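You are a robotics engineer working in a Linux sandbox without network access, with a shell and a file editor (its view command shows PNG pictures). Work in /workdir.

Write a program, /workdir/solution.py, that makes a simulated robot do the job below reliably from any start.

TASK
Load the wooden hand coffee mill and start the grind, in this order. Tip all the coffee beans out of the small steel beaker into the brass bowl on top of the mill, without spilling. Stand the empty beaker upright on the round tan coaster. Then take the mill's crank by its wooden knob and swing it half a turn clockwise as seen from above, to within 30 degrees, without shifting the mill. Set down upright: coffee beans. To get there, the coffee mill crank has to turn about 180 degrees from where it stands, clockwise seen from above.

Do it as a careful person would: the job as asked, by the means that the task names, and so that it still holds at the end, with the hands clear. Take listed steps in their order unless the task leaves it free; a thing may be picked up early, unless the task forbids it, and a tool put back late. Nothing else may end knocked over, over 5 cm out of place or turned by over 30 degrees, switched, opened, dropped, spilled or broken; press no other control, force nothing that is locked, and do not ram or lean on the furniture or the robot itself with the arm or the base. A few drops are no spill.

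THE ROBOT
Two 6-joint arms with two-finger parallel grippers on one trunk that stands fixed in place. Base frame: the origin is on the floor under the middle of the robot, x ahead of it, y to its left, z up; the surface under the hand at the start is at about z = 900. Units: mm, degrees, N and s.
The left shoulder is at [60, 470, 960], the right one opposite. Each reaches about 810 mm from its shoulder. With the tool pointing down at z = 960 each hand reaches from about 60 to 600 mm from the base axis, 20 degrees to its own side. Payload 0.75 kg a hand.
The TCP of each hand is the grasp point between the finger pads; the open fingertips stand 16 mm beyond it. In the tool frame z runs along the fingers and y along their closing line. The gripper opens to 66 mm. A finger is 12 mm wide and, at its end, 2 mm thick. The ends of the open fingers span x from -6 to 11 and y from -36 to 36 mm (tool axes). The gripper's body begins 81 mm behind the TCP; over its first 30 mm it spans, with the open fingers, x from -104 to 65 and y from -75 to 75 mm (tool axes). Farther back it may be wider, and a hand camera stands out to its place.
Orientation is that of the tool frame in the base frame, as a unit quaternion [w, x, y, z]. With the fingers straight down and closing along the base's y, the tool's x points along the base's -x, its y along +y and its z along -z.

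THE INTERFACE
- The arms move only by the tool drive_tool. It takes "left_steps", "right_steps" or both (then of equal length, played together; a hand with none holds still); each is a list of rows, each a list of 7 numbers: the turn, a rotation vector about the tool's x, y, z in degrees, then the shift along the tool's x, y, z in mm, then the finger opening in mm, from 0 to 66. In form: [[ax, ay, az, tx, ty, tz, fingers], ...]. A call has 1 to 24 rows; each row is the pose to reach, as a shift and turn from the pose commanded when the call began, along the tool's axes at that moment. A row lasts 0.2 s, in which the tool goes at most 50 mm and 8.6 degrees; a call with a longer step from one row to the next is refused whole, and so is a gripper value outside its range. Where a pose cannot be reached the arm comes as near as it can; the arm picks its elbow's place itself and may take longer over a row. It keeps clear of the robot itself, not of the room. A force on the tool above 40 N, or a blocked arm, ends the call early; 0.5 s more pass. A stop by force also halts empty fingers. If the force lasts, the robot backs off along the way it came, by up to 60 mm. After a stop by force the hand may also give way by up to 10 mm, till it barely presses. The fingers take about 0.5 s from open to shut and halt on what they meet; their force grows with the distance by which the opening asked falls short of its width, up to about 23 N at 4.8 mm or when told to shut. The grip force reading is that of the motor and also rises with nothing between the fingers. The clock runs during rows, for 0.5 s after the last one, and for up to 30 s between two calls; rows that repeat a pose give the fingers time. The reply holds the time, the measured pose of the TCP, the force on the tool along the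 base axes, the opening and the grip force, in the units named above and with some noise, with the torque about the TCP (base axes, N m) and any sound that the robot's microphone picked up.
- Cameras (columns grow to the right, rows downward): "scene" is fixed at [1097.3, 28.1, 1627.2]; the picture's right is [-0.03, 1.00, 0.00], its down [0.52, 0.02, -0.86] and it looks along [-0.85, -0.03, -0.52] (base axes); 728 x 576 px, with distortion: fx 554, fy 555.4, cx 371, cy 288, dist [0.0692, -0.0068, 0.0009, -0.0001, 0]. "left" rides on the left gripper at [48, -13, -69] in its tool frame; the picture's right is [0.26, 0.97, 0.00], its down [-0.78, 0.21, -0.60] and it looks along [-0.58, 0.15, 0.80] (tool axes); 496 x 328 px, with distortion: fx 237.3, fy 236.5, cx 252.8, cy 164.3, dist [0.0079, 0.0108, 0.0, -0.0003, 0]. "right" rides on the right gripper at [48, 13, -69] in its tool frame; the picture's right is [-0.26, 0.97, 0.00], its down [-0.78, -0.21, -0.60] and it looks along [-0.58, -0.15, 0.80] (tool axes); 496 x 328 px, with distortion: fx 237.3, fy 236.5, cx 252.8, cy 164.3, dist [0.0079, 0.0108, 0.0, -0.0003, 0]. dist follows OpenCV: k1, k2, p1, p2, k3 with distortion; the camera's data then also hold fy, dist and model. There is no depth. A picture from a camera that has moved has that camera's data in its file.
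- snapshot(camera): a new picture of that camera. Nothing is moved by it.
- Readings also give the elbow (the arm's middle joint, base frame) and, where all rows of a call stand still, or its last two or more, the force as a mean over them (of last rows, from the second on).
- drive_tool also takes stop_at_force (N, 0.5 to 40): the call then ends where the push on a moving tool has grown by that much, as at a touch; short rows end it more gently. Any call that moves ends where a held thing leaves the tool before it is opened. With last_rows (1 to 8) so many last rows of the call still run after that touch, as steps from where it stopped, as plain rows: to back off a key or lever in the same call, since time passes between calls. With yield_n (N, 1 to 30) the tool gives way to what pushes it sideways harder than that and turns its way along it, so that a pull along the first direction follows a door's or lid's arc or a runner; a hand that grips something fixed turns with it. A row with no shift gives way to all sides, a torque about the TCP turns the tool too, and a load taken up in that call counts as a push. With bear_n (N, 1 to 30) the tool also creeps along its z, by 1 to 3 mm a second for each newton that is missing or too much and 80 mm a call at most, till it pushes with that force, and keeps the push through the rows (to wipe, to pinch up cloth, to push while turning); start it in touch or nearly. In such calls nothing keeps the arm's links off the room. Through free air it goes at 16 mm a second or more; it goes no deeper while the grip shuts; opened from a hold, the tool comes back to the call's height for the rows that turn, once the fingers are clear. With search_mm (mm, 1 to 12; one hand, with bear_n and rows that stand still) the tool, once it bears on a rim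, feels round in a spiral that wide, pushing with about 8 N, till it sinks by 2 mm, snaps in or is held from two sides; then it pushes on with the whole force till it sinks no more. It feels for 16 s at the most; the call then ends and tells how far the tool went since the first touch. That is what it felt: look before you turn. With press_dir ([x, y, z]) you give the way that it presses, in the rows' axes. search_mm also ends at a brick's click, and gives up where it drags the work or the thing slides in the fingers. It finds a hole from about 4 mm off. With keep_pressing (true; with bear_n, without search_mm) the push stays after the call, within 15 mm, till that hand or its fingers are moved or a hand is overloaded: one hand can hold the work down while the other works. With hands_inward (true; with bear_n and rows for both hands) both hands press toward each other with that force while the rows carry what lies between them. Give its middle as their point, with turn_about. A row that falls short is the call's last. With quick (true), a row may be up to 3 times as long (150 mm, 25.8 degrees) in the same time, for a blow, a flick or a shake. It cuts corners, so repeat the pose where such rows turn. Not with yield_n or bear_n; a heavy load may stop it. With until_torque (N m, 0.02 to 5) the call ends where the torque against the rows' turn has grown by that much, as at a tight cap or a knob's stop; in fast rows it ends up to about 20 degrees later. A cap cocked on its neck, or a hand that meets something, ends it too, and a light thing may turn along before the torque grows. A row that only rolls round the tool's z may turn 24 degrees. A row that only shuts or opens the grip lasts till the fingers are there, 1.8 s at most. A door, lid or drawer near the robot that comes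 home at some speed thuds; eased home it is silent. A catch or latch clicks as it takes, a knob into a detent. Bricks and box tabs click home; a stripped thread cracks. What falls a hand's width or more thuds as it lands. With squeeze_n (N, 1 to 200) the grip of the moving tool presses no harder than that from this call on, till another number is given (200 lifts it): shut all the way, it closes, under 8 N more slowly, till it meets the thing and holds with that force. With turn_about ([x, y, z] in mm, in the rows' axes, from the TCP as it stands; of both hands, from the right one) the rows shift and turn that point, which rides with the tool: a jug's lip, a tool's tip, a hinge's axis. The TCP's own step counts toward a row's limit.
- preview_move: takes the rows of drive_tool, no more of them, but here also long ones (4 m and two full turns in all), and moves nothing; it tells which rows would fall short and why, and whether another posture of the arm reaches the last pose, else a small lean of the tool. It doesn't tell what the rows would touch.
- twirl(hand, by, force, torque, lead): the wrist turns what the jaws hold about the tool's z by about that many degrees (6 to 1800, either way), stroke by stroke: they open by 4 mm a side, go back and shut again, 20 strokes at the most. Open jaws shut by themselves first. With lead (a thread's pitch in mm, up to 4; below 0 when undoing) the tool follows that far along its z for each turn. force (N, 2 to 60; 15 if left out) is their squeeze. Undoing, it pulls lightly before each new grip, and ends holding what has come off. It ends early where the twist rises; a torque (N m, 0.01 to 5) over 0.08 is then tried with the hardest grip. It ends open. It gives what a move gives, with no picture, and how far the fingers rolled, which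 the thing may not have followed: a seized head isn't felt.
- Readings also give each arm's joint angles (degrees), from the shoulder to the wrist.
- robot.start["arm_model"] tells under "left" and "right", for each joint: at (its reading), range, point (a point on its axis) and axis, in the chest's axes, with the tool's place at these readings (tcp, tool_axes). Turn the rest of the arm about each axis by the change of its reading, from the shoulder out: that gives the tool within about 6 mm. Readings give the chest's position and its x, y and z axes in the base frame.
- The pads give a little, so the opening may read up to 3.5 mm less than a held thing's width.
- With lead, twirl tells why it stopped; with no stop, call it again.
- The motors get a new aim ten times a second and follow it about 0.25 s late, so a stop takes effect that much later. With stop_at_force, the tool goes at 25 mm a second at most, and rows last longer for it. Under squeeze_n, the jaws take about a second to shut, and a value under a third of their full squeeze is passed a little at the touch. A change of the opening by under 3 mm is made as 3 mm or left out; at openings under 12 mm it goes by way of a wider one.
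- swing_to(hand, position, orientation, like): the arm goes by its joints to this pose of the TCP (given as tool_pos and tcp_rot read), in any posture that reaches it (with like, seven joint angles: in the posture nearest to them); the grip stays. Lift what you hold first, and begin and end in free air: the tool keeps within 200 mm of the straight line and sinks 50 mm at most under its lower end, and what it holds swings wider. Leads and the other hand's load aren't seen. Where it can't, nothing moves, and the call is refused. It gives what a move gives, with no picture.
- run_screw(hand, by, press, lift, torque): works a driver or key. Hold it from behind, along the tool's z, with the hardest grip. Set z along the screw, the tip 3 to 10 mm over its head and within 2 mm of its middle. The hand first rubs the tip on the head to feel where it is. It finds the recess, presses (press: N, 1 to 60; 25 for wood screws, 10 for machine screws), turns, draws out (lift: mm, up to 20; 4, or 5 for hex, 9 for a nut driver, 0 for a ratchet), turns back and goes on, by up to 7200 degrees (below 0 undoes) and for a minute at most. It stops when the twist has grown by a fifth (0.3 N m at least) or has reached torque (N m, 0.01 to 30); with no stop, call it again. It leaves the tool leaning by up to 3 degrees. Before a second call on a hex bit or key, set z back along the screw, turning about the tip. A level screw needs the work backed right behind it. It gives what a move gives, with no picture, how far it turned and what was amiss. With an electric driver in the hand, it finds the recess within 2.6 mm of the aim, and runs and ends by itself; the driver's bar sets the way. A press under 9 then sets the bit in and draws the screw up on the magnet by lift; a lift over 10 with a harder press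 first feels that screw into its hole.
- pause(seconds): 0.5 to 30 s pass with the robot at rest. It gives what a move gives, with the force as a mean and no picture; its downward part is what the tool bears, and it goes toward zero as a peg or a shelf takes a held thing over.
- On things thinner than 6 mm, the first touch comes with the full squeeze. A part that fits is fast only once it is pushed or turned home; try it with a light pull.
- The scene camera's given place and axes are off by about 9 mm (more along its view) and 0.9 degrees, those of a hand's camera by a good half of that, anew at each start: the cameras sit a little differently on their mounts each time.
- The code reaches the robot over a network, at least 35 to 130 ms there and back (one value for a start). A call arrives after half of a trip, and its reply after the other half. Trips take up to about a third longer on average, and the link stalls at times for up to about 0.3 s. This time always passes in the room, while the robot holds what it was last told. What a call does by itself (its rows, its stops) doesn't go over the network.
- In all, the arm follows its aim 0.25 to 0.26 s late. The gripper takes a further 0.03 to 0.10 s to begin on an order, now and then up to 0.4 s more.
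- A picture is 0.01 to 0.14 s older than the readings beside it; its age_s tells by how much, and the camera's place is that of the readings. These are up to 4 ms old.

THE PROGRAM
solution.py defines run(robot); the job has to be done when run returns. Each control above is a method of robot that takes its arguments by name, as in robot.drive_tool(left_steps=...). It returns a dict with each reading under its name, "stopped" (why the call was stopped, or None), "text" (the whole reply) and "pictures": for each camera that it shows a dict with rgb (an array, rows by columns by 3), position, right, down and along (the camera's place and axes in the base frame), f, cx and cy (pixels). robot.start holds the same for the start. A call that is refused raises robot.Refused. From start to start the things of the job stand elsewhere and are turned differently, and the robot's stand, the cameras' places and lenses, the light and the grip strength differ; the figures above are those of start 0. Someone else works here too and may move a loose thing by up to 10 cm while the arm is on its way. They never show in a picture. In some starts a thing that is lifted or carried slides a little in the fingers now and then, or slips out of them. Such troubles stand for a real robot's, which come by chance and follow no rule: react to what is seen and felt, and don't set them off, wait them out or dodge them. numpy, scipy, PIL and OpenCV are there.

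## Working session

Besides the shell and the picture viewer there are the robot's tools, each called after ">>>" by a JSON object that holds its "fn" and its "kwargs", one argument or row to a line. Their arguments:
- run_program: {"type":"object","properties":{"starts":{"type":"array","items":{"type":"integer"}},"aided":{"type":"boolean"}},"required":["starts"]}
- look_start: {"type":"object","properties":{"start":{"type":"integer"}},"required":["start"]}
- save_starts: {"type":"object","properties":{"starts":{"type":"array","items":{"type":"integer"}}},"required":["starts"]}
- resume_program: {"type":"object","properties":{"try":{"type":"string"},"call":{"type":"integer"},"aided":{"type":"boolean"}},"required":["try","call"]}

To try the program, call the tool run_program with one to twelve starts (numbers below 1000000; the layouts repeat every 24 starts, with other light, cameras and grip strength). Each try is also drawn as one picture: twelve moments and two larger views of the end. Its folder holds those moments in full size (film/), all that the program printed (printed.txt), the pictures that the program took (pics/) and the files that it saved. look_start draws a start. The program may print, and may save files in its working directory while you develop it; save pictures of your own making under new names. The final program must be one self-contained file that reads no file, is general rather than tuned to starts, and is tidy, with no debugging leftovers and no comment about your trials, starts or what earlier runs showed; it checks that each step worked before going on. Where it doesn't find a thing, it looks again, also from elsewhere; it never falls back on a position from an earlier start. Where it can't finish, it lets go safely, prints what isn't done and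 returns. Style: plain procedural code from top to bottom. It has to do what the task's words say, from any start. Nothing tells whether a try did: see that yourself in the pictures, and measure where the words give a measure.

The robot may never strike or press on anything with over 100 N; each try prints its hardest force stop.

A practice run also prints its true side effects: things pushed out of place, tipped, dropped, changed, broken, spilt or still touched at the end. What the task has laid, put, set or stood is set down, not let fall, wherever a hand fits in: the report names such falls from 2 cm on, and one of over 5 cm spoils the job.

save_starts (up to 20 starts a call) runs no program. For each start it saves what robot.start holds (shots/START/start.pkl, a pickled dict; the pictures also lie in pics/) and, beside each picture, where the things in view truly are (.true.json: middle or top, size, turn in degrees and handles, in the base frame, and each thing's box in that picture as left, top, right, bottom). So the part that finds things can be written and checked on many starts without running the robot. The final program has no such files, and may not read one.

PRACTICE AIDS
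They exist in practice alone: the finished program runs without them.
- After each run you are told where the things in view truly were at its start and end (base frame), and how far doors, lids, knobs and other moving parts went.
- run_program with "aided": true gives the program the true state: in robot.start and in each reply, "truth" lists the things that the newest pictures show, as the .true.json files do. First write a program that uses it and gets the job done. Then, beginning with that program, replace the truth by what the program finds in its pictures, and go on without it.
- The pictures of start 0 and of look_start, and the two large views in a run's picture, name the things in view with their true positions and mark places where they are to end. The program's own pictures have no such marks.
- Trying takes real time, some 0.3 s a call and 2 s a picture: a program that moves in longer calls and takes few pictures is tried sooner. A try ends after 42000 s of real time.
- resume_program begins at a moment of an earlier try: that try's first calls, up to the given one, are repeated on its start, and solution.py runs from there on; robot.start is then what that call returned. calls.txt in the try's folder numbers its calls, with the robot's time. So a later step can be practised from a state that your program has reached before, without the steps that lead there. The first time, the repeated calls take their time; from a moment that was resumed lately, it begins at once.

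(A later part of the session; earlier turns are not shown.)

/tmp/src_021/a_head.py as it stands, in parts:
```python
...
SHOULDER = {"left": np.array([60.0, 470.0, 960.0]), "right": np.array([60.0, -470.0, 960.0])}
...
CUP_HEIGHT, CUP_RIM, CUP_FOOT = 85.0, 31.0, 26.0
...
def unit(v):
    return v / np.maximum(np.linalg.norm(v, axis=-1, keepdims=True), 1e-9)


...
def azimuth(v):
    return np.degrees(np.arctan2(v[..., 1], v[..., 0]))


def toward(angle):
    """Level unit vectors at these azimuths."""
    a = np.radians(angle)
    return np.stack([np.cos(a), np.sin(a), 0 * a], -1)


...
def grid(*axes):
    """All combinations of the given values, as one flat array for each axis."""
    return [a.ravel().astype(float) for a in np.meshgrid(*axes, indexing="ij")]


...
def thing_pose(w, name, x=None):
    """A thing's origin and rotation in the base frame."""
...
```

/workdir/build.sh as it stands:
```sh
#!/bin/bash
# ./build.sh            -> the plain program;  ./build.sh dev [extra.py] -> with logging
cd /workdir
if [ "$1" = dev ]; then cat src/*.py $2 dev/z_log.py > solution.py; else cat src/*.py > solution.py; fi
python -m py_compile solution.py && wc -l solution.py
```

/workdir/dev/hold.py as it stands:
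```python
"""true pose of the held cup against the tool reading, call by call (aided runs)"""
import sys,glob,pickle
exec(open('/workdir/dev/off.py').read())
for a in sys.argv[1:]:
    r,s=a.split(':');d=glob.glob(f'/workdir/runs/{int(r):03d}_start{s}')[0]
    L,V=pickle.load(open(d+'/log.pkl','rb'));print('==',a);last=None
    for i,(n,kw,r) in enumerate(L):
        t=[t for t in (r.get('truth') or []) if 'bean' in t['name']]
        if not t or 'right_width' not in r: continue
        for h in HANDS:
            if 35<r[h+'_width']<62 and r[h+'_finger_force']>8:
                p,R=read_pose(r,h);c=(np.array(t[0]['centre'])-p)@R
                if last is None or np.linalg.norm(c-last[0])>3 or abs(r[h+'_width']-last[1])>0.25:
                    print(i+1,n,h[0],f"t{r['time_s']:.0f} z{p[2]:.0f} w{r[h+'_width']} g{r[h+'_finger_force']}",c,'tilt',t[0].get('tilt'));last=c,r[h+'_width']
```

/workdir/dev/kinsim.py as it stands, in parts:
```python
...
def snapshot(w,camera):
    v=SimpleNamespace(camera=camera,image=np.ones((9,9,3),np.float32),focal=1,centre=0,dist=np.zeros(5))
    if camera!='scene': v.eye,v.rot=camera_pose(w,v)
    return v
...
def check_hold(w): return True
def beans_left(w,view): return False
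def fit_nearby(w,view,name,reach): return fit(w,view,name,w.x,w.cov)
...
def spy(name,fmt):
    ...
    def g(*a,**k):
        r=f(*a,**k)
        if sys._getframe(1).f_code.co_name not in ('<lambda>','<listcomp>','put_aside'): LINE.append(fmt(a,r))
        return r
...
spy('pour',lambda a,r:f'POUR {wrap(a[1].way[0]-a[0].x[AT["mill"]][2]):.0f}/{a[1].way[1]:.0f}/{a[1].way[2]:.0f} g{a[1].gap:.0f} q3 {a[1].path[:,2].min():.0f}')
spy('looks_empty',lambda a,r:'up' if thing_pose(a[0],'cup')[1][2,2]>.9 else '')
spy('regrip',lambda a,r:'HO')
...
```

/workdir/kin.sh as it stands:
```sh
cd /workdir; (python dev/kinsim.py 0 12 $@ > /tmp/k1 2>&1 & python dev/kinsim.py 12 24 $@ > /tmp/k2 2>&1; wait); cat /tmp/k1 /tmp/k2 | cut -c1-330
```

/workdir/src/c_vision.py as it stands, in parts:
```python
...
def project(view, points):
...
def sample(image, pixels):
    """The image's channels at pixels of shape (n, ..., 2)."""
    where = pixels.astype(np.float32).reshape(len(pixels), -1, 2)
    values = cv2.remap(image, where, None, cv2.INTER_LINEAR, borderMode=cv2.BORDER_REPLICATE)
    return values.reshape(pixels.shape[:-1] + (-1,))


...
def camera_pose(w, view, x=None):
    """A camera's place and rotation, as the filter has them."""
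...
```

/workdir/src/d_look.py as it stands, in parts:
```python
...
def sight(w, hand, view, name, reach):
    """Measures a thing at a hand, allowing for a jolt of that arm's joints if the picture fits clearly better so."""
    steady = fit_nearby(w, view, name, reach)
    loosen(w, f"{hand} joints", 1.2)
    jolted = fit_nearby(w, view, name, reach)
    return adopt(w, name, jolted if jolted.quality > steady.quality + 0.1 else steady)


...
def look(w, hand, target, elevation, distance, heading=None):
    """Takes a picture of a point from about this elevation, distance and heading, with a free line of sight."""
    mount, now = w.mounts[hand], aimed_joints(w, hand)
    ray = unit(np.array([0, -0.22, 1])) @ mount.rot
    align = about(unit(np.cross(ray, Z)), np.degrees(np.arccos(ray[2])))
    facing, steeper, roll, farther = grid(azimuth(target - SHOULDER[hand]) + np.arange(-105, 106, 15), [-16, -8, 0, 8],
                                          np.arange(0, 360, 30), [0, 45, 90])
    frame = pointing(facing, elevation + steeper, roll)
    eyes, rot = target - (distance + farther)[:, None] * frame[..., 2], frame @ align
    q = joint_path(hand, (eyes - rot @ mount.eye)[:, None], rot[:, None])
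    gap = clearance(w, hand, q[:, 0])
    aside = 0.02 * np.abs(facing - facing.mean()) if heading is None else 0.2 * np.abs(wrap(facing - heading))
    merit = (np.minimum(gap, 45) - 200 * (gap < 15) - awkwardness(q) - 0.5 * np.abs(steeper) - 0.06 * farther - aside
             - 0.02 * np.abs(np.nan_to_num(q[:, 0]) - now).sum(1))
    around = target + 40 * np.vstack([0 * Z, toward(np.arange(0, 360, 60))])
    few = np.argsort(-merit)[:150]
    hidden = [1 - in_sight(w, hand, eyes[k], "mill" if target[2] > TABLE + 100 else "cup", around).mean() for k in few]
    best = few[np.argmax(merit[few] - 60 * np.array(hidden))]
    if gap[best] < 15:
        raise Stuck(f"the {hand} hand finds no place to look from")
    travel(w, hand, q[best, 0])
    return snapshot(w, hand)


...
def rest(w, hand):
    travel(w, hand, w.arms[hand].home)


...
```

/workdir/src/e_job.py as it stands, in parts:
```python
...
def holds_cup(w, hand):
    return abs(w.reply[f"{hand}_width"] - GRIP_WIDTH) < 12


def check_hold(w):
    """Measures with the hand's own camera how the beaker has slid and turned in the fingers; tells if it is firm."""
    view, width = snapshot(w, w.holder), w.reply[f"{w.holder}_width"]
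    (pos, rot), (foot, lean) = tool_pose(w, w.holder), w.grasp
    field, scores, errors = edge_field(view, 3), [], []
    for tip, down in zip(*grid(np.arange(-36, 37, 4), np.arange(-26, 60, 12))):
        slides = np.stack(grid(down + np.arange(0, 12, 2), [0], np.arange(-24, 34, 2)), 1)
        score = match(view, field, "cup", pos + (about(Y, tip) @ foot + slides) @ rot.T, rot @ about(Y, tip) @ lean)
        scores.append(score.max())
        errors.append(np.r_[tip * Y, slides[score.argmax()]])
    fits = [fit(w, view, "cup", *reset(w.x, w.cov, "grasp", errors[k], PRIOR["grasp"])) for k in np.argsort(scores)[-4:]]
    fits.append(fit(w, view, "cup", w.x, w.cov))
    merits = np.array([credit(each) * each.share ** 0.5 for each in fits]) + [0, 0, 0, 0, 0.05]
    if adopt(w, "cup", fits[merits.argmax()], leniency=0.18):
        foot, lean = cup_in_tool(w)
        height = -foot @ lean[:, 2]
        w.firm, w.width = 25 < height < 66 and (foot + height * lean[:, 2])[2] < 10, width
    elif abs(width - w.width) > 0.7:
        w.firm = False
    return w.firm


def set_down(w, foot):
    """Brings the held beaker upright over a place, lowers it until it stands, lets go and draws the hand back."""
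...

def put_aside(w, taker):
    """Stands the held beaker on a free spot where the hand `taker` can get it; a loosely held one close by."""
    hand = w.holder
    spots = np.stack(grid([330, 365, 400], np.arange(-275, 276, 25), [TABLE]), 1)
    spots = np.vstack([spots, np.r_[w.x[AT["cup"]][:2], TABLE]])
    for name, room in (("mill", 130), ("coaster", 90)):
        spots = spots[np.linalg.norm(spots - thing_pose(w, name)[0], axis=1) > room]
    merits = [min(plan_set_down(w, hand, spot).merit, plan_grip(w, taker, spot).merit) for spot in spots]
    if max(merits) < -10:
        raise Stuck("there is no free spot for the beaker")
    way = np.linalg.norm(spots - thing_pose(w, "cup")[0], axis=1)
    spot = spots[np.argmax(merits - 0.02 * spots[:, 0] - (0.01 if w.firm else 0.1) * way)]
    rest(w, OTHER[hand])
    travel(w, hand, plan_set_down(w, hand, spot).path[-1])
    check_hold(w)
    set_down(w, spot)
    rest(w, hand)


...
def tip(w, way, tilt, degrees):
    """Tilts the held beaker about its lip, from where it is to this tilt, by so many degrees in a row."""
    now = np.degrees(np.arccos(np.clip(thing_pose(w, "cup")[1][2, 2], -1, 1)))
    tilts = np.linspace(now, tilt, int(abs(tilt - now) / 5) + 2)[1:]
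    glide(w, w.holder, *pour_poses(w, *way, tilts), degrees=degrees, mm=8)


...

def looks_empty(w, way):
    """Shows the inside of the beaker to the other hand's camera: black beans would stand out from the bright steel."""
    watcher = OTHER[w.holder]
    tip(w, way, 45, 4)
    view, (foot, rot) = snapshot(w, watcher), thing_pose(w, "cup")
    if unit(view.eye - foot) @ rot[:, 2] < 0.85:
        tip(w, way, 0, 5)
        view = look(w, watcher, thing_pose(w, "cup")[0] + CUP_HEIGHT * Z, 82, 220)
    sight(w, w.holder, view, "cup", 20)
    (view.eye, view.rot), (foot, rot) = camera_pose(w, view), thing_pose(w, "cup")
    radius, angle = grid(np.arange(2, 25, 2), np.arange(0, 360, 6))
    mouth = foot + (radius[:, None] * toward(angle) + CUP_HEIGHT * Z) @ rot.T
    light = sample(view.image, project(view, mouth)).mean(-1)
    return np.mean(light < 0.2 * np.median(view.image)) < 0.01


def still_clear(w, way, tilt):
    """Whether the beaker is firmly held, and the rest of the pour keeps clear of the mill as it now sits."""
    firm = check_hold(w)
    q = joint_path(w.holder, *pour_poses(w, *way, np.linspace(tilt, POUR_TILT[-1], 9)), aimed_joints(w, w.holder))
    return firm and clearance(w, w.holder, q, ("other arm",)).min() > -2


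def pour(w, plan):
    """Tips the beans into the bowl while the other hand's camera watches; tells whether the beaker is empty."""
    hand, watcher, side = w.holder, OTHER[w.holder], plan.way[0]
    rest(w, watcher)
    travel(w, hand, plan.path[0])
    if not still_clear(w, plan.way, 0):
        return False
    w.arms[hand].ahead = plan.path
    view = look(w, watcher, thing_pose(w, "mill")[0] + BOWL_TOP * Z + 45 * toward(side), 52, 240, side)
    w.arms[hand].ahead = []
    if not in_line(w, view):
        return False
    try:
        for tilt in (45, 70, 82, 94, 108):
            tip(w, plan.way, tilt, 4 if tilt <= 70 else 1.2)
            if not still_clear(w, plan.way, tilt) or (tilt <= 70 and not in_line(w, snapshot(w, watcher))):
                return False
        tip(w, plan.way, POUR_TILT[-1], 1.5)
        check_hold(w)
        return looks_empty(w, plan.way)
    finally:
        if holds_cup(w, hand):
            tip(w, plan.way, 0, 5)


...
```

```bash
cd /workdir && python dev/sum.py 22 | cut -c1-260; python dev/hold.py 22:1 22:3 22:11; sed -n '/^19 /p' /tmp/k2 | cut -c1-700
```

```text
0 n207 grips2 strokes4 g22.9 w 54.7 55.7 55.0 54.4 | Mcup15#7r:check_hold
1 n223 grips2 strokes5 g29.3 w 54.3 52.6 51.8 54.8 |
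3 n205 grips2 strokes4 g33.4 w 54.6 55.5 57.5 56.4 54.6 54.1 | Mmill22#3l:inspect_mill Emill24#3l:inspect_mill Mcup27#8r:check_hold
11 n168 grips1 strokes4 g31.4 w 54.5 52.9 | Mmill20#3l:inspect_mill Emill20#3l:inspect_mill Emill15#9l:load_mill Ecup14#10r:check_hold
19 n194 grips2 strokes3 g32.1 w 54.8 54.0 53.3 | Fcoaster.54#28l:on_coaster
23 n203 grips2 strokes4 g26.0 w 54.7 |
== 22:1
25 drive_tool r t34 z948 w54.3 g29.2 [ 4.5 -3.2  2.9] tilt 0
27 drive_tool r t37 z998 w52.6 g24.3 [ 4.1 -2.7 -3.5] tilt 3
36 swing_to r t50 z1068 w52.8 g24.4 [ 2.5 -0.3 -5.1] tilt 1
44 drive_tool r t64 z1095 w52.6 g24.7 [ 6.3 -0.7 -4.8] tilt 70
58 drive_tool r t87 z1114 w52.6 g24.3 [ 5.4  1.9 -1.8] tilt 130
61 drive_tool r t94 z1091 w52.6 g24.4 [ 5.6 -0.6 -4.3] tilt 73
65 drive_tool r t101 z1068 w52.6 g24.5 [ 2.8 -0.9 -5.8] tilt 1
69 swing_to r t109 z1051 w51.8 g28.1 [-0.3 -2.3 -7.4] tilt 3
80 drive_tool r t120 z950 w51.4 g27.1 [-2.6 -2.1 -7.6] tilt 2
104 drive_tool l t153 z947 w54.8 g28.5 [ 3.4 -0.9  2.3] tilt 0
128 drive_tool l t180 z952 w54.4 g28.1 [ 2.4 -1.4  1. ] tilt 0
== 22:3
23 drive_tool r t35 z960 w54.6 g33.4 [ 14.5 -14.    9. ] tilt 0
24 drive_tool r t37 z980 w55.5 g30.0 [ 25.7 -12.   14. ] tilt 12
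30 pause r t44 z1068 w56.6 g32.7 [52.9 -9.6 21.9] tilt 15
41 drive_tool r t60 z997 w56.4 g32.9 [ 50.4 -10.4  20. ] tilt 1
61 drive_tool r t89 z958 w54.6 g33.3 [ 13.2 -13.5   9.4] tilt 0
66 swing_to r t96 z1064 w54.6 g33.3 [ 14.3 -10.2   9.6] tilt 0
67 swing_to r t98 z1050 w54.5 g33.0 [10.1 -2.2  3.8] tilt 30
68 swing_to r t100 z1187 w54.1 g31.1 [-1.7 -7.1 -2.6] tilt 2
69 swing_to r t102 z1060 w54.2 g31.7 [ -4.6 -12.4  -9.3] tilt 2
75 drive_tool r t114 z1087 w54.1 g32.3 [ 3.2 -1.6 -1. ] tilt 45
80 drive_tool r t121 z1104 w54.1 g31.6 [4.2 4.3 3.6] tilt 70
85 drive_tool r t129 z1109 w54.1 g31.9 [3.2 6.7 5.9] tilt 82
88 drive_tool r t134 z1116 w54.1 g31.1 [1.2 8.3 8.3] tilt 94
91 drive_tool r t139 z1125 w54.1 g31.8 [-0.5 10.4  9.8] tilt 108
94 drive_tool r t145 z1132 w54.1 g31.5 [-5.2 12.7 11.7] tilt 130
97 drive_tool r t152 z1105 w54.1 g31.8 [3.9 4.2 4.5] tilt 73
98 drive_tool r t155 z1090 w54.1 g31.7 [ 3.8 -2.7 -1.3] tilt 45
101 drive_tool r t159 z1060 w54.1 g31.1 [ -4.1 -11.6  -8.5] tilt 1
103 swing_to r t164 z1182 w54.1 g31.1 [-1.7 -6.  -2.7] tilt 0
105 swing_to r t167 z1004 w54.1 g31.7 [ -2.6 -10.7  -2.6] tilt 1
116 drive_tool r t182 z958 w54.1 g31.0 [ -1.7 -13.7  -2.2] tilt 1
== 22:11
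23 drive_tool r t32 z952 w54.5 g32.9 [ 4.4 -9.8 10.7] tilt 0
29 swing_to r t40 z1056 w54.5 g32.8 [ 7.2 -8.7 11.7] tilt 1
30 swing_to r t42 z1050 w54.5 g32.6 [ 5.7 -7.6  7. ] tilt 30
31 swing_to r t43 z1190 w54.5 g32.9 [  5.3 -10.6   3.1] tilt 1
32 swing_to r t46 z1064 w54.5 g32.9 [-4.2 -7.7 -4.7] tilt 2
33 pause r t47 z1065 w54.2 g32.2 [-6.4 -8.1 -4.6] tilt 3
38 drive_tool r t57 z1090 w54.1 g32.2 [ 8.2 -3.3  1.4] tilt 45
43 drive_tool r t64 z1105 w54.1 g31.8 [11.9  1.4  5.9] tilt 69
48 drive_tool r t72 z1111 w54.1 g31.6 [11.8  4.3  9.3] tilt 82
51 drive_tool r t76 z1114 w54.1 g32.3 [11.4  7.1 11.5] tilt 94
54 drive_tool r t81 z1124 w54.1 g31.5 [ 9.1 10.1 12.5] tilt 107
57 drive_tool r t86 z1136 w54.1 g31.4 [ 4.6 15.  15.3] tilt 129
60 drive_tool r t93 z1105 w52.9 g27.6 [2.1 1.6 3.6] tilt 68
61 drive_tool r t96 z1093 w52.9 g26.7 [-1.6 -3.9 -1.8] tilt 43
64 drive_tool r t100 z1062 w52.9 g27.9 [-15.2  -8.   -7.7] tilt 3
69 swing_to r t107 z1122 w52.9 g27.7 [ -9.1 -12.1  -3.5] tilt 3
70 swing_to r t108 z1009 w52.9 g27.4 [ -8.3 -20.5  -2.4] tilt 3
73 swing_to r t112 z1007 w52.9 g27.8 [ -8.4 -16.1  -2.1] tilt 3
77 drive_tool r t118 z1002 w52.9 g27.7 [-13.2  -8.7  -2.8] tilt 1
78 drive_tool r t120 z994 w52.9 g28.0 [ -8.9 -13.7  -2.6] tilt 0
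86 drive_tool r t128 z940 w52.9 g27.2 [ -9.3 -16.8  -2.2] tilt 0
19 mill[473 199]|gripR 24 -80/23/e106|pourR -558|pourL 6|gripL 26 0/23/e121|HO|pourL 6|pourR -558|Trouble while trying to tip the beans into the mill: the right hand finds no place to look from.|pourL 6|pourR -558|Trouble while trying to tip the beans into the mill: the right hand finds no place to look from.|pourL 6|pourR -558|Trouble while trying to tip the beans into the mill: the right hand finds no place to look from.|pourL 6|pourR -558|Trouble while trying to tip the beans into the mill: the right hand finds no place to look from.|pourL 6|pourR -558|Trouble while trying to tip the beans into the mill: the right hand finds no place to look from.|pourL 6|pourR -558|Trouble while trying t
```

View /workdir/runs/022_start3/film.png

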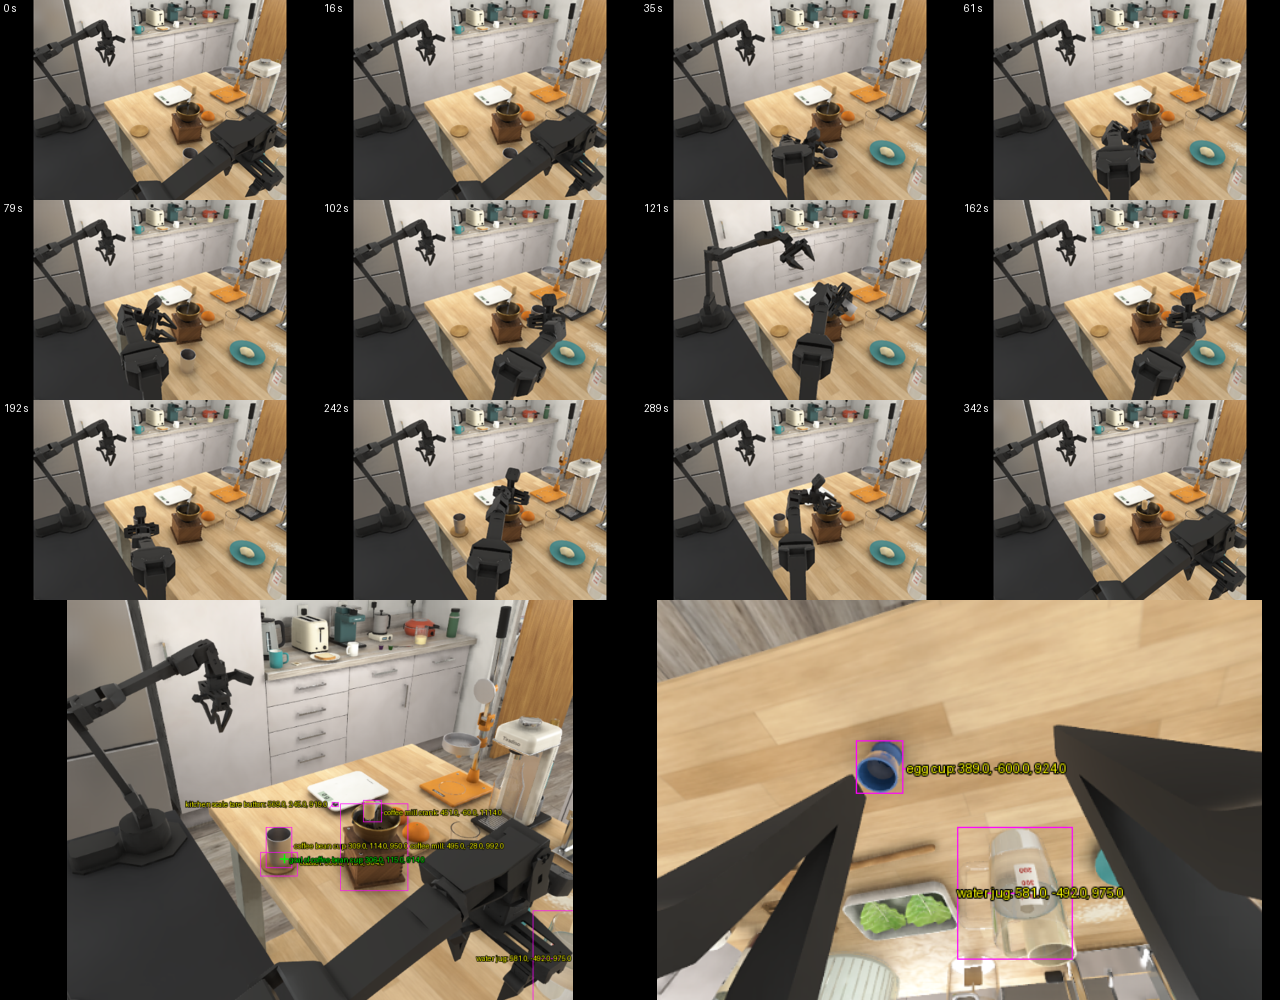

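```bash
cd /workdir && python - <<'EOF'
def sub(f,a,b):
    s=open(f).read(); assert s.count(a)==1,(f,a,s.count(a)); open(f,'w').write(s.replace(a,b))
sub('src/e_job.py','''def put_aside(w, taker):
    """Stands the held beaker on a free spot where the hand `taker` can get it; a loosely held one close by."""''','''def carry_aside(w, taker):
    """Carries the beaker over a free spot where the hand `taker` can get it, a near one if it is loosely held."""''')
sub('src/e_job.py','''    check_hold(w)
    set_down(w, spot)
    rest(w, hand)
''','''    check_hold(w)
    return spot


def put_aside(w, taker):
    hand = w.holder
    set_down(w, carry_aside(w, taker))
    rest(w, hand)
''')
s=open('src/e_job.py').read()
a=s.index('def looks_empty(w, way):');b=s.index('def still_clear')
s=s[:a]+'''def looks_empty(w, view):
    """Whether a picture looks into the held beaker and shows only bright steel there, no black beans."""
    sight(w, w.holder, view, "cup", 20)
    (view.eye, view.rot), (foot, rot) = camera_pose(w, view), thing_pose(w, "cup")
    radius, angle = grid(np.arange(2, 25, 2), np.arange(0, 360, 6))
    mouth = foot + (radius[:, None] * toward(angle) + CUP_HEIGHT * Z) @ rot.T
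    light = sample(view.image, project(view, mouth)).mean(-1)
    return unit(view.eye - foot) @ rot[:, 2] > 0.85 and np.mean(light < 0.2 * np.median(view.image)) < 0.01


'''+s[b:]
open('src/e_job.py','w').write(s)
sub('src/e_job.py','''        return looks_empty(w, plan.way)
    finally:
        if holds_cup(w, hand):
            tip(w, plan.way, 0, 5)
''','''        tip(w, plan.way, 45, 4)
        if looks_empty(w, snapshot(w, watcher)):
            return True
    finally:
        if holds_cup(w, hand):
            tip(w, plan.way, 0, 5)
    carry_aside(w, watcher)
    return looks_empty(w, look(w, watcher, thing_pose(w, "cup")[0] + CUP_HEIGHT * Z, 82, 220))
''')
sub('src/d_look.py','''    facing, steeper, roll, farther = grid(azimuth(target - SHOULDER[hand]) + np.arange(-105, 106, 15), [-16, -8, 0, 8],
                                          np.arange(0, 360, 30), [0, 45, 90])''','''    facing, steeper, roll, farther = grid(azimuth(target - SHOULDER[hand]) + np.arange(-105, 106, 15),
                                          [-24, -16, -8, 0, 8], np.arange(0, 360, 30), [0, 45, 90, 180])''')
s=open('dev/kinsim.py').read()
s=s.replace("def beans_left(w,view): return False","def sight(w,hand,view,name,reach): return True")
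s=s.replace("'up' if thing_pose(a[0],'cup')[1][2,2]>.9 else ''","('up' if thing_pose(a[0],'cup')[1][2,2]>.9 else '')+('' if r else '?')")
s=s.replace("'put_aside'","'put_aside','carry_aside'")
open('dev/kinsim.py','w').write(s)
EOF
export OMP_NUM_THREADS=1; ./kin.sh 100 2 | grep -E "up\||\?|Trouble|Not|STUCK|swing" | cut -c1-330;  ./kin.sh 100 3 | grep -E "up\||\?|Trouble|Not|STUCK|swing" | cut -c1-330; ./kin.sh | grep -E "up\||\?|Trouble|Not|STUCK|swing" | cut -c1-330
```

```text
19 mill[473 199]|gripR 24 -80/23/e106|pourR -558|pourL 6|gripL 26 0/23/e121|HO|pourL 6|pourR -558|?|up|POUR -104/40/0 g7 q3 59|setL 22|setR 21|down@331,205|L17/60|L17/60|L16/60 | gap 28 n 106
10 cup[ 428 -394]|gripR 24 -72/23/e116|pourR 5|pourL -45|[swing r gap 7 ends 66 7]||POUR -50/60/0 g7 q3 68|setR 23|setL 25|[swing r gap 7 ends 7 124]|down@478,123|R8/36|R13/36|R13/52|R15/49 | gap 11 n 93
19 mill[484 178]|gripR 24 -80/23/e106|pourR -558|pourL 6|gripL 26 0/23/e121|HO|pourL 6|pourR -558|?|up|POUR -105/40/0 g7 q3 51|setL 22|setR 21|down@331,205|L16/60|L17/61|L16/61 | gap 28 n 105
10 gripR 24 -80/23/e101|pourR 5|pourL -45|[swing r gap 7 ends 66 7]||POUR -50/60/0 g7 q3 68|setR 23|setL 25|[swing r gap 7 ends 7 124]|down@478,123|R8/36|R13/36|R13/52|R15/49 | gap 11 n 93
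19 gripR 24 -80/23/e106|pourR -29|pourL -0|gripL 26 0/23/e121|HO|pourL -0|pourR -29|?|up|POUR -110/50/0 g5 q3 44|setL 23|setR 22|down@331,205|L16/60|L16/61|L15/61 | gap 27 n 105
```

```bash
cd /workdir && ./build.sh dev
```

```text
1623 solution.py
```

>>> {"fn": "run_program", "kwargs": {
  "starts": [26,27,28,29,30,31,32,33,34,40,43,45],
  "aided": true
}}

```text
start 26: the program ran to its end; ended at 245 s after 150 calls; force stops 0; side effects: none; picture: runs/023_start26/film.png
truly, at the start (base frame, mm): coffee bean cup middle [400.0, -291.0, 943.0], turned 157.0 degrees; coffee mill middle [466.0, -110.0, 992.0], turned 63.0 degrees; coaster middle [418.0, 123.0, 903.0], turned 155.0 degrees; coffee mill crank middle [516.0, -89.0, 1113.0], turned to 40.0 degrees (shut 0.0, open 360.0); egg cup middle [330.0, -596.0, 924.0], turned 90.0 degrees; water jug middle [581.0, -392.0, 975.0], turned -100.0 degrees; wooden spoon middle [560.0, -640.0, 908.0], turned -87.0 degrees; kitchen scale middle [655.0, 400.0, 909.0], turned -90.0 degrees
truly, at the end (base frame, mm): coffee bean cup middle [418.0, 125.0, 950.0], turned -143.0 degrees; coffee mill middle [466.0, -110.0, 992.0], turned 63.0 degrees; coaster middle [418.0, 123.0, 904.0], turned 155.0 degrees; coffee mill crank middle [418.0, -135.0, 1114.0], turned to 215.2 degrees (shut 0.0, open 360.0); egg cup middle [330.0, -596.0, 924.0], turned 90.0 degrees; water jug middle [581.0, -392.0, 975.0], turned -100.0 degrees; kitchen scale tare button middle [569.0, 345.0, 919.0], slid to -0.0 (shut 0.0, open 2.0); wooden spoon middle [560.0, -640.0, 908.0], turned -87.0 degrees; kitchen scale middle [655.0, 400.0, 909.0], turned -90.0 degrees
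truly, parts that move: coffee mill crank turns from 0 (shut) to 360 (open) degrees: 40 at the start, 40 to 215.2 on the way, 215.2 at the end; kitchen scale tare button slides from 0 (shut) to 2 (open) mm: -0 at the start, -0 to -0 on the way, -0 at the end; soda maker button slides from 0 (shut) to 12 (open) mm: -0 at the start, -0 to -0 on the way, -0 at the end
Done: the beans are in the mill, the beaker stands on the coaster and the crank is turned.

start 27: the program ran to its end; ended at 289 s after 167 calls; force stops 0; side effects: none; picture: runs/023_start27/film.png
truly, at the start (base frame, mm): coffee bean cup middle [375.0, -201.0, 943.0], turned -18.0 degrees; coffee mill middle [495.0, -28.0, 992.0], turned 71.0 degrees; coaster middle [306.0, 115.0, 903.0], turned -41.0 degrees; coffee mill crank middle [542.0, 0.0, 1113.0], turned to 40.0 degrees (shut 0.0, open 360.0); egg cup middle [389.0, -600.0, 924.0], turned 90.0 degrees; water jug middle [581.0, -492.0, 975.0], turned -100.0 degrees; kitchen scale tare button middle [569.0, 245.0, 919.0], slid to -0.0 (shut 0.0, open 2.0)
truly, at the end (base frame, mm): coffee bean cup middle [305.0, 117.0, 950.0], turned 33.0 degrees; coffee mill middle [495.0, -28.0, 992.0], turned 71.0 degrees; coaster middle [306.0, 115.0, 904.0], turned -41.0 degrees; coffee mill crank middle [451.0, -60.0, 1113.0], turned to 214.3 degrees (shut 0.0, open 360.0); egg cup middle [389.0, -600.0, 924.0], turned 90.0 degrees; water jug middle [581.0, -492.0, 975.0], turned -100.0 degrees; kitchen scale tare button middle [569.0, 245.0, 919.0], slid to -0.0 (shut 0.0, open 2.0)
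truly, parts that move: coffee mill crank turns from 0 (shut) to 360 (open) degrees: 40 at the start, 39.8 to 214.3 on the way, 214.3 at the end; kitchen scale tare button slides from 0 (shut) to 2 (open) mm: -0 at the start, -0 to -0 on the way, -0 at the end; soda maker button slides from 0 (shut) to 12 (open) mm: -0 at the start, -0 to -0 on the way, -0 at the end
Done: the beans are in the mill, the beaker stands on the coaster and the crank is turned.

start 28: the program ran to its end; ended at 243 s after 149 calls; force stops 0; side effects: none; picture: runs/023_start28/film.png
truly, at the start (base frame, mm): coffee bean cup middle [327.0, -223.0, 943.0], turned 170.0 degrees; coffee mill middle [411.0, -54.0, 992.0], turned 68.0 degrees; coaster middle [374.0, 183.0, 903.0], turned -138.0 degrees; coffee mill crank middle [459.0, -28.0, 1113.0], turned to 40.0 degrees (shut 0.0, open 360.0); egg cup middle [330.0, -551.0, 924.0], turned 90.0 degrees; water jug middle [581.0, -392.0, 975.0], turned -100.0 degrees; kitchen scale tare button middle [569.0, 345.0, 919.0], slid to -0.0 (shut 0.0, open 2.0); wooden spoon middle [560.0, -640.0, 908.0], turned -87.0 degrees; kitchen scale middle [655.0, 400.0, 909.0], turned -90.0 degrees
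truly, at the end (base frame, mm): coffee bean cup middle [373.0, 184.0, 950.0], turned -116.0 degrees; coffee mill middle [411.0, -54.0, 992.0], turned 68.0 degrees; coaster middle [374.0, 183.0, 904.0], turned -138.0 degrees; coffee mill crank middle [366.0, -84.0, 1114.0], turned to 214.7 degrees (shut 0.0, open 360.0); egg cup middle [330.0, -551.0, 924.0], turned 90.0 degrees; water jug middle [581.0, -392.0, 975.0], turned -100.0 degrees; kitchen scale tare button middle [569.0, 345.0, 919.0], slid to -0.0 (shut 0.0, open 2.0); wooden spoon middle [560.0, -640.0, 908.0], turned -87.0 degrees; kitchen scale middle [655.0, 400.0, 909.0], turned -90.0 degrees
truly, parts that move: coffee mill crank turns from 0 (shut) to 360 (open) degrees: 40 at the start, 40 to 214.7 on the way, 214.7 at the end; kitchen scale tare button slides from 0 (shut) to 2 (open) mm: -0 at the start, -0 to -0 on the way, -0 at the end
Done: the beans are in the mill, the beaker stands on the coaster and the crank is turned.

start 29: the program ran to its end; ended at 243 s after 150 calls; force stops 0; side effects: none; picture: runs/023_start29/film.png
truly, at the start (base frame, mm): coffee bean cup middle [479.0, -284.0, 943.0], turned -25.0 degrees; coffee mill middle [413.0, -29.0, 992.0], turned 64.0 degrees; coaster middle [358.0, 194.0, 903.0], turned -167.0 degrees; coffee mill crank middle [463.0, -7.0, 1113.0], turned to 40.0 degrees (shut 0.0, open 360.0); egg cup middle [380.0, -622.0, 924.0], turned 90.0 degrees; water jug middle [631.0, -442.0, 975.0], turned -100.0 degrees
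truly, at the end (base frame, mm): coffee bean cup middle [358.0, 195.0, 950.0], turned -2.0 degrees; coffee mill middle [413.0, -29.0, 992.0], turned 64.0 degrees; coaster middle [358.0, 194.0, 904.0], turned -167.0 degrees; coffee mill crank middle [365.0, -55.0, 1114.0], turned to 215.3 degrees (shut 0.0, open 360.0); egg cup middle [380.0, -622.0, 924.0], turned 90.0 degrees; water jug middle [631.0, -442.0, 975.0], turned -100.0 degrees; kitchen scale tare button middle [619.0, 295.0, 919.0], slid to -0.0 (shut 0.0, open 2.0)
truly, parts that move: coffee mill crank turns from 0 (shut) to 360 (open) degrees: 40 at the start, 40 to 215.3 on the way, 215.3 at the end; kitchen scale tare button slides from 0 (shut) to 2 (open) mm: -0 at the start, -0 to -0 on the way, -0 at the end
Done: the beans are in the mill, the beaker stands on the coaster and the crank is turned.

start 30: the program ran to its end; ended at 252 s after 153 calls; force stops 0; side effects: none; picture: runs/023_start30/film.png
truly, at the start (base frame, mm): coffee bean cup middle [306.0, -332.0, 943.0], turned -32.0 degrees; coffee mill middle [450.0, -64.0, 992.0], turned 84.0 degrees; coaster middle [292.0, 65.0, 903.0], turned -100.0 degrees; coffee mill crank middle [490.0, -26.0, 1113.0], turned to 40.0 degrees (shut 0.0, open 360.0); egg cup middle [330.0, -609.0, 924.0], turned 90.0 degrees; water jug middle [581.0, -442.0, 975.0], turned -100.0 degrees; kitchen scale tare button middle [569.0, 295.0, 919.0], slid to -0.0 (shut 0.0, open 2.0); wooden spoon middle [560.0, -690.0, 908.0], turned -87.0 degrees
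truly, at the end (base frame, mm): coffee bean cup middle [292.0, 67.0, 950.0], turned 82.0 degrees; coffee mill middle [450.0, -64.0, 992.0], turned 83.0 degrees; coaster middle [292.0, 65.0, 904.0], turned -100.0 degrees; coffee mill crank middle [416.0, -107.0, 1114.0], turned to 212.0 degrees (shut 0.0, open 360.0); egg cup middle [330.0, -609.0, 924.0], turned 90.0 degrees; water jug middle [581.0, -442.0, 975.0], turned -100.0 degrees; kitchen scale tare button middle [569.0, 295.0, 919.0], slid to -0.0 (shut 0.0, open 2.0); wooden spoon middle [560.0, -690.0, 908.0], turned -87.0 degrees; kitchen scale middle [655.0, 350.0, 909.0], turned -90.0 degrees
truly, parts that move: coffee mill crank turns from 0 (shut) to 360 (open) degrees: 40 at the start, 40 to 212 on the way, 212 at the end; kitchen scale tare button slides from 0 (shut) to 2 (open) mm: -0 at the start, -0 to -0 on the way, -0 at the end; soda maker button slides from 0 (shut) to 12 (open) mm: -0 at the start, -0 to -0 on the way, -0 at the end
Done: the beans are in the mill, the beaker stands on the coaster and the crank is turned.

start 31: the program ran to its end; ended at 241 s after 154 calls; force stops 0; side effects: none; picture: runs/023_start31/film.png
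truly, at the start (base frame, mm): coffee bean cup middle [534.0, -281.0, 943.0], turned 163.0 degrees; coffee mill middle [480.0, -87.0, 992.0], turned 107.0 degrees; coaster middle [377.0, 112.0, 903.0], turned 61.0 degrees; coffee mill crank middle [502.0, -37.0, 1113.0], turned to 40.0 degrees (shut 0.0, open 360.0); egg cup middle [380.0, -606.0, 924.0], turned 90.0 degrees; water jug middle [631.0, -442.0, 975.0], turned -100.0 degrees; kitchen scale tare button middle [619.0, 295.0, 919.0], slid to -0.0 (shut 0.0, open 2.0)
truly, at the end (base frame, mm): coffee bean cup middle [378.0, 115.0, 950.0], turned 157.0 degrees; coffee mill middle [480.0, -87.0, 992.0], turned 107.0 degrees; coaster middle [377.0, 112.0, 904.0], turned 61.0 degrees; coffee mill crank middle [461.0, -138.0, 1114.0], turned to 217.2 degrees (shut 0.0, open 360.0); egg cup middle [380.0, -606.0, 924.0], turned 90.0 degrees; water jug middle [631.0, -442.0, 975.0], turned -100.0 degrees; kitchen scale tare button middle [619.0, 295.0, 919.0], slid to -0.0 (shut 0.0, open 2.0)
truly, parts that move: coffee mill crank turns from 0 (shut) to 360 (open) degrees: 40 at the start, 40 to 217.2 on the way, 217.2 at the end; kitchen scale tare button slides from 0 (shut) to 2 (open) mm: -0 at the start, -0 to -0 on the way, -0 at the end; soda maker button slides from 0 (shut) to 12 (open) mm: -0 at the start, -0 to -0 on the way, -0 at the end
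Done: the beans are in the mill, the beaker stands on the coaster and the crank is turned.

start 32: the program ran to its end; ended at 235 s after 147 calls; force stops 0; side effects: none; picture: runs/023_start32/film.png
truly, at the start (base frame, mm): coffee bean cup middle [393.0, -405.0, 943.0], turned 150.0 degrees; coffee mill middle [476.0, -131.0, 992.0], turned 102.0 degrees; coaster middle [410.0, 50.0, 903.0], turned 40.0 degrees; coffee mill crank middle [502.0, -83.0, 1113.0], turned to 40.0 degrees (shut 0.0, open 360.0); egg cup middle [330.0, -697.0, 924.0], turned 90.0 degrees; water jug middle [581.0, -442.0, 975.0], turned -100.0 degrees; kitchen scale tare button middle [569.0, 295.0, 919.0], slid to -0.0 (shut 0.0, open 2.0); wooden spoon middle [560.0, -690.0, 908.0], turned -87.0 degrees; kitchen scale middle [655.0, 350.0, 909.0], turned -90.0 degrees
truly, at the end (base frame, mm): coffee bean cup middle [411.0, 53.0, 950.0], turned 66.0 degrees; coffee mill middle [476.0, -131.0, 992.0], turned 102.0 degrees; coaster middle [410.0, 50.0, 904.0], turned 40.0 degrees; coffee mill crank middle [456.0, -182.0, 1114.0], turned to 213.2 degrees (shut 0.0, open 360.0); egg cup middle [330.0, -697.0, 924.0], turned 90.0 degrees; water jug middle [581.0, -442.0, 975.0], turned -100.0 degrees; kitchen scale tare button middle [569.0, 295.0, 919.0], slid to -0.0 (shut 0.0, open 2.0); wooden spoon middle [560.0, -690.0, 908.0], turned -87.0 degrees; kitchen scale middle [655.0, 350.0, 909.0], turned -90.0 degrees
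truly, parts that move: coffee mill crank turns from 0 (shut) to 360 (open) degrees: 40 at the start, 40 to 213.2 on the way, 213.2 at the end; kitchen scale tare button slides from 0 (shut) to 2 (open) mm: -0 at the start, -0 to -0 on the way, -0 at the end; soda maker button slides from 0 (shut) to 12 (open) mm: -0 at the start, -0 to -0 on the way, -0 at the end
Done: the beans are in the mill, the beaker stands on the coaster and the crank is turned.

start 33: the program ran to its end; ended at 378 s after 238 calls; force stops 0; side effects: none; picture: runs/023_start33/film.png
truly, at the start (base frame, mm): coffee bean cup middle [492.0, -229.0, 943.0], turned 179.0 degrees; coffee mill middle [503.0, 7.0, 992.0], turned 71.0 degrees; coaster middle [500.0, 177.0, 903.0], turned 128.0 degrees; coffee mill crank middle [550.0, 35.0, 1113.0], turned to 40.0 degrees (shut 0.0, open 360.0); egg cup middle [380.0, -518.0, 924.0], turned 90.0 degrees; kitchen scale tare button middle [619.0, 445.0, 919.0], slid to -0.0 (shut 0.0, open 2.0); wooden spoon middle [610.0, -540.0, 908.0], turned -87.0 degrees; water jug middle [631.0, -292.0, 975.0], turned -100.0 degrees
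truly, at the end (base frame, mm): coffee bean cup middle [500.0, 177.0, 950.0], turned -125.0 degrees; coffee mill middle [503.0, 7.0, 992.0], turned 71.0 degrees; coaster middle [500.0, 177.0, 904.0], turned 128.0 degrees; coffee mill crank middle [459.0, -25.0, 1114.0], turned to 215.6 degrees (shut 0.0, open 360.0); egg cup middle [380.0, -518.0, 924.0], turned 90.0 degrees; wooden spoon middle [610.0, -540.0, 908.0], turned -87.0 degrees; water jug middle [631.0, -292.0, 975.0], turned -100.0 degrees
truly, parts that move: coffee mill crank turns from 0 (shut) to 360 (open) degrees: 40 at the start, 40 to 215.6 on the way, 215.6 at the end; kitchen scale tare button slides from 0 (shut) to 2 (open) mm: -0 at the start, -0 to -0 on the way, -0 at the end; soda maker button slides from 0 (shut) to 12 (open) mm: -0 at the start, -0 to -0 on the way, -0 at the end
Done: the beans are in the mill, the beaker stands on the coaster and the crank is turned.

start 34: the program ran to its end; ended at 340 s after 195 calls; force stops 0; side effects: none; picture: runs/023_start34/film.png
truly, at the start (base frame, mm): coffee bean cup middle [454.0, -337.0, 943.0], turned -59.0 degrees; coffee mill middle [544.0, -64.0, 992.0], turned 80.0 degrees; coaster middle [478.0, 123.0, 903.0], turned -93.0 degrees; coffee mill crank middle [586.0, -29.0, 1113.0], turned to 40.0 degrees (shut 0.0, open 360.0); egg cup middle [380.0, -675.0, 924.0], turned 90.0 degrees; water jug middle [631.0, -442.0, 975.0], turned -100.0 degrees; kitchen scale tare button middle [619.0, 295.0, 919.0], slid to -0.0 (shut 0.0, open 2.0)
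truly, at the end (base frame, mm): coffee bean cup middle [479.0, 124.0, 950.0], turned 37.0 degrees; coffee mill middle [544.0, -64.0, 992.0], turned 80.0 degrees; coaster middle [478.0, 123.0, 904.0], turned -93.0 degrees; coffee mill crank middle [504.0, -101.0, 1114.0], turned to 217.2 degrees (shut 0.0, open 360.0); egg cup middle [380.0, -675.0, 924.0], turned 90.0 degrees; water jug middle [631.0, -442.0, 975.0], turned -100.0 degrees; kitchen scale tare button middle [619.0, 295.0, 919.0], slid to -0.0 (shut 0.0, open 2.0)
truly, parts that move: coffee mill crank turns from 0 (shut) to 360 (open) degrees: 40 at the start, 40 to 217.2 on the way, 217.2 at the end; kitchen scale tare button slides from 0 (shut) to 2 (open) mm: -0 at the start, -0 to -0 on the way, -0 at the end; soda maker button slides from 0 (shut) to 12 (open) mm: -0 at the start, -0 to -0 on the way, -0 at the end
Done: the beans are in the mill, the beaker stands on the coaster and the crank is turned.

start 40: the program ran to its end; ended at 276 s after 168 calls; force stops 0; side effects: none; picture: runs/023_start40/film.png
truly, at the start (base frame, mm): coffee bean cup middle [341.0, -185.0, 943.0], turned 50.0 degrees; coffee mill middle [482.0, -18.0, 992.0], turned 88.0 degrees; coaster middle [321.0, 89.0, 903.0], turned 26.0 degrees; coffee mill crank middle [519.0, 22.0, 1113.0], turned to 40.0 degrees (shut 0.0, open 360.0); egg cup middle [330.0, -580.0, 924.0], turned 90.0 degrees; kitchen scale tare button middle [569.0, 395.0, 919.0], slid to -0.0 (shut 0.0, open 2.0); water jug middle [581.0, -342.0, 975.0], turned -100.0 degrees; wooden spoon middle [560.0, -590.0, 908.0], turned -87.0 degrees; kitchen scale middle [655.0, 450.0, 909.0], turned -90.0 degrees
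truly, at the end (base frame, mm): coffee bean cup middle [320.0, 90.0, 950.0], turned 150.0 degrees; coffee mill middle [482.0, -18.0, 992.0], turned 88.0 degrees; coaster middle [321.0, 89.0, 904.0], turned 26.0 degrees; coffee mill crank middle [449.0, -62.0, 1114.0], turned to 214.7 degrees (shut 0.0, open 360.0); egg cup middle [330.0, -580.0, 924.0], turned 90.0 degrees; kitchen scale tare button middle [569.0, 395.0, 919.0], slid to -0.0 (shut 0.0, open 2.0); water jug middle [581.0, -342.0, 975.0], turned -100.0 degrees; wooden spoon middle [560.0, -590.0, 908.0], turned -87.0 degrees; kitchen scale middle [655.0, 450.0, 909.0], turned -90.0 degrees
truly, parts that move: coffee mill crank turns from 0 (shut) to 360 (open) degrees: 40 at the start, 39.8 to 214.7 on the way, 214.7 at the end; kitchen scale tare button slides from 0 (shut) to 2 (open) mm: -0 at the start, -0 to -0 on the way, -0 at the end; soda maker button slides from 0 (shut) to 12 (open) mm: -0 at the start, -0 to -0 on the way, -0 at the end
Done: the beans are in the mill, the beaker stands on the coaster and the crank is turned.

start 43: the program ran to its end; ended at 304 s after 204 calls; force stops 0; side effects: none; picture: runs/023_start43/film.png
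truly, at the start (base frame, mm): coffee bean cup middle [369.0, -223.0, 943.0], turned -54.0 degrees; coffee mill middle [498.0, 112.0, 992.0], turned 81.0 degrees; coaster middle [331.0, 205.0, 903.0], turned -19.0 degrees; coffee mill crank middle [539.0, 148.0, 1113.0], turned to 40.0 degrees (shut 0.0, open 360.0); egg cup middle [330.0, -499.0, 924.0], turned 90.0 degrees; water jug middle [581.0, -342.0, 975.0], turned -100.0 degrees; kitchen scale tare button middle [569.0, 395.0, 919.0], slid to -0.0 (shut 0.0, open 2.0); wooden spoon middle [560.0, -590.0, 908.0], turned -87.0 degrees; kitchen scale middle [655.0, 450.0, 909.0], turned -90.0 degrees
truly, at the end (base frame, mm): coffee bean cup middle [333.0, 206.0, 950.0], turned -5.0 degrees; coffee mill middle [498.0, 112.0, 992.0], turned 81.0 degrees; coaster middle [331.0, 205.0, 904.0], turned -19.0 degrees; coffee mill crank middle [457.0, 76.0, 1114.0], turned to 220.0 degrees (shut 0.0, open 360.0); egg cup middle [330.0, -499.0, 924.0], turned 90.0 degrees; kitchen scale tare button middle [569.0, 395.0, 919.0], slid to -0.0 (shut 0.0, open 2.0); water jug middle [581.0, -342.0, 975.0], turned -100.0 degrees; wooden spoon middle [560.0, -590.0, 908.0], turned -87.0 degrees; kitchen scale middle [655.0, 450.0, 909.0], turned -90.0 degrees
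truly, parts that move: coffee mill crank turns from 0 (shut) to 360 (open) degrees: 40 at the start, 40 to 220 on the way, 220 at the end; kitchen scale tare button slides from 0 (shut) to 2 (open) mm: -0 at the start, -0 to -0 on the way, -0 at the end; soda maker button slides from 0 (shut) to 12 (open) mm: -0 at the start, -0 to -0 on the way, -0 at the end
Done: the beans are in the mill, the beaker stands on the coaster and the crank is turned.

start 45: the program ran to its end; ended at 319 s after 198 calls; force stops 0; side effects: none; picture: runs/023_start45/film.png
truly, at the start (base frame, mm): coffee bean cup middle [423.0, -270.0, 943.0], turned 96.0 degrees; coffee mill middle [469.0, -118.0, 992.0], turned 105.0 degrees; coaster middle [507.0, 72.0, 903.0], turned 134.0 degrees; coffee mill crank middle [492.0, -69.0, 1113.0], turned to 40.0 degrees (shut 0.0, open 360.0); egg cup middle [330.0, -696.0, 924.0], turned 90.0 degrees; water jug middle [581.0, -442.0, 975.0], turned -100.0 degrees; kitchen scale tare button middle [569.0, 295.0, 919.0], slid to -0.0 (shut 0.0, open 2.0); wooden spoon middle [560.0, -690.0, 908.0], turned -87.0 degrees; kitchen scale middle [655.0, 350.0, 909.0], turned -90.0 degrees
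truly, at the end (base frame, mm): coffee bean cup middle [506.0, 72.0, 950.0], turned 113.0 degrees; coffee mill middle [469.0, -118.0, 992.0], turned 105.0 degrees; coaster middle [507.0, 72.0, 904.0], turned 134.0 degrees; coffee mill crank middle [449.0, -169.0, 1114.0], turned to 216.5 degrees (shut 0.0, open 360.0); egg cup middle [330.0, -696.0, 924.0], turned 90.0 degrees; water jug middle [581.0, -442.0, 975.0], turned -100.0 degrees; kitchen scale tare button middle [569.0, 295.0, 919.0], slid to -0.0 (shut 0.0, open 2.0); wooden spoon middle [560.0, -690.0, 908.0], turned -87.0 degrees; kitchen scale middle [655.0, 350.0, 909.0], turned -90.0 degrees
truly, parts that move: coffee mill crank turns from 0 (shut) to 360 (open) degrees: 40 at the start, 40 to 216.5 on the way, 216.5 at the end; kitchen scale tare button slides from 0 (shut) to 2 (open) mm: -0 at the start, -0 to -0 on the way, -0 at the end; soda maker button slides from 0 (shut) to 12 (open) mm: -0 at the start, -0 to -0 on the way, -0 at the end
Trouble while trying to stand the beaker on the coaster: the right arm cannot reach.
Done: the beans are in the mill, the beaker stands on the coaster and the crank is turned.
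```

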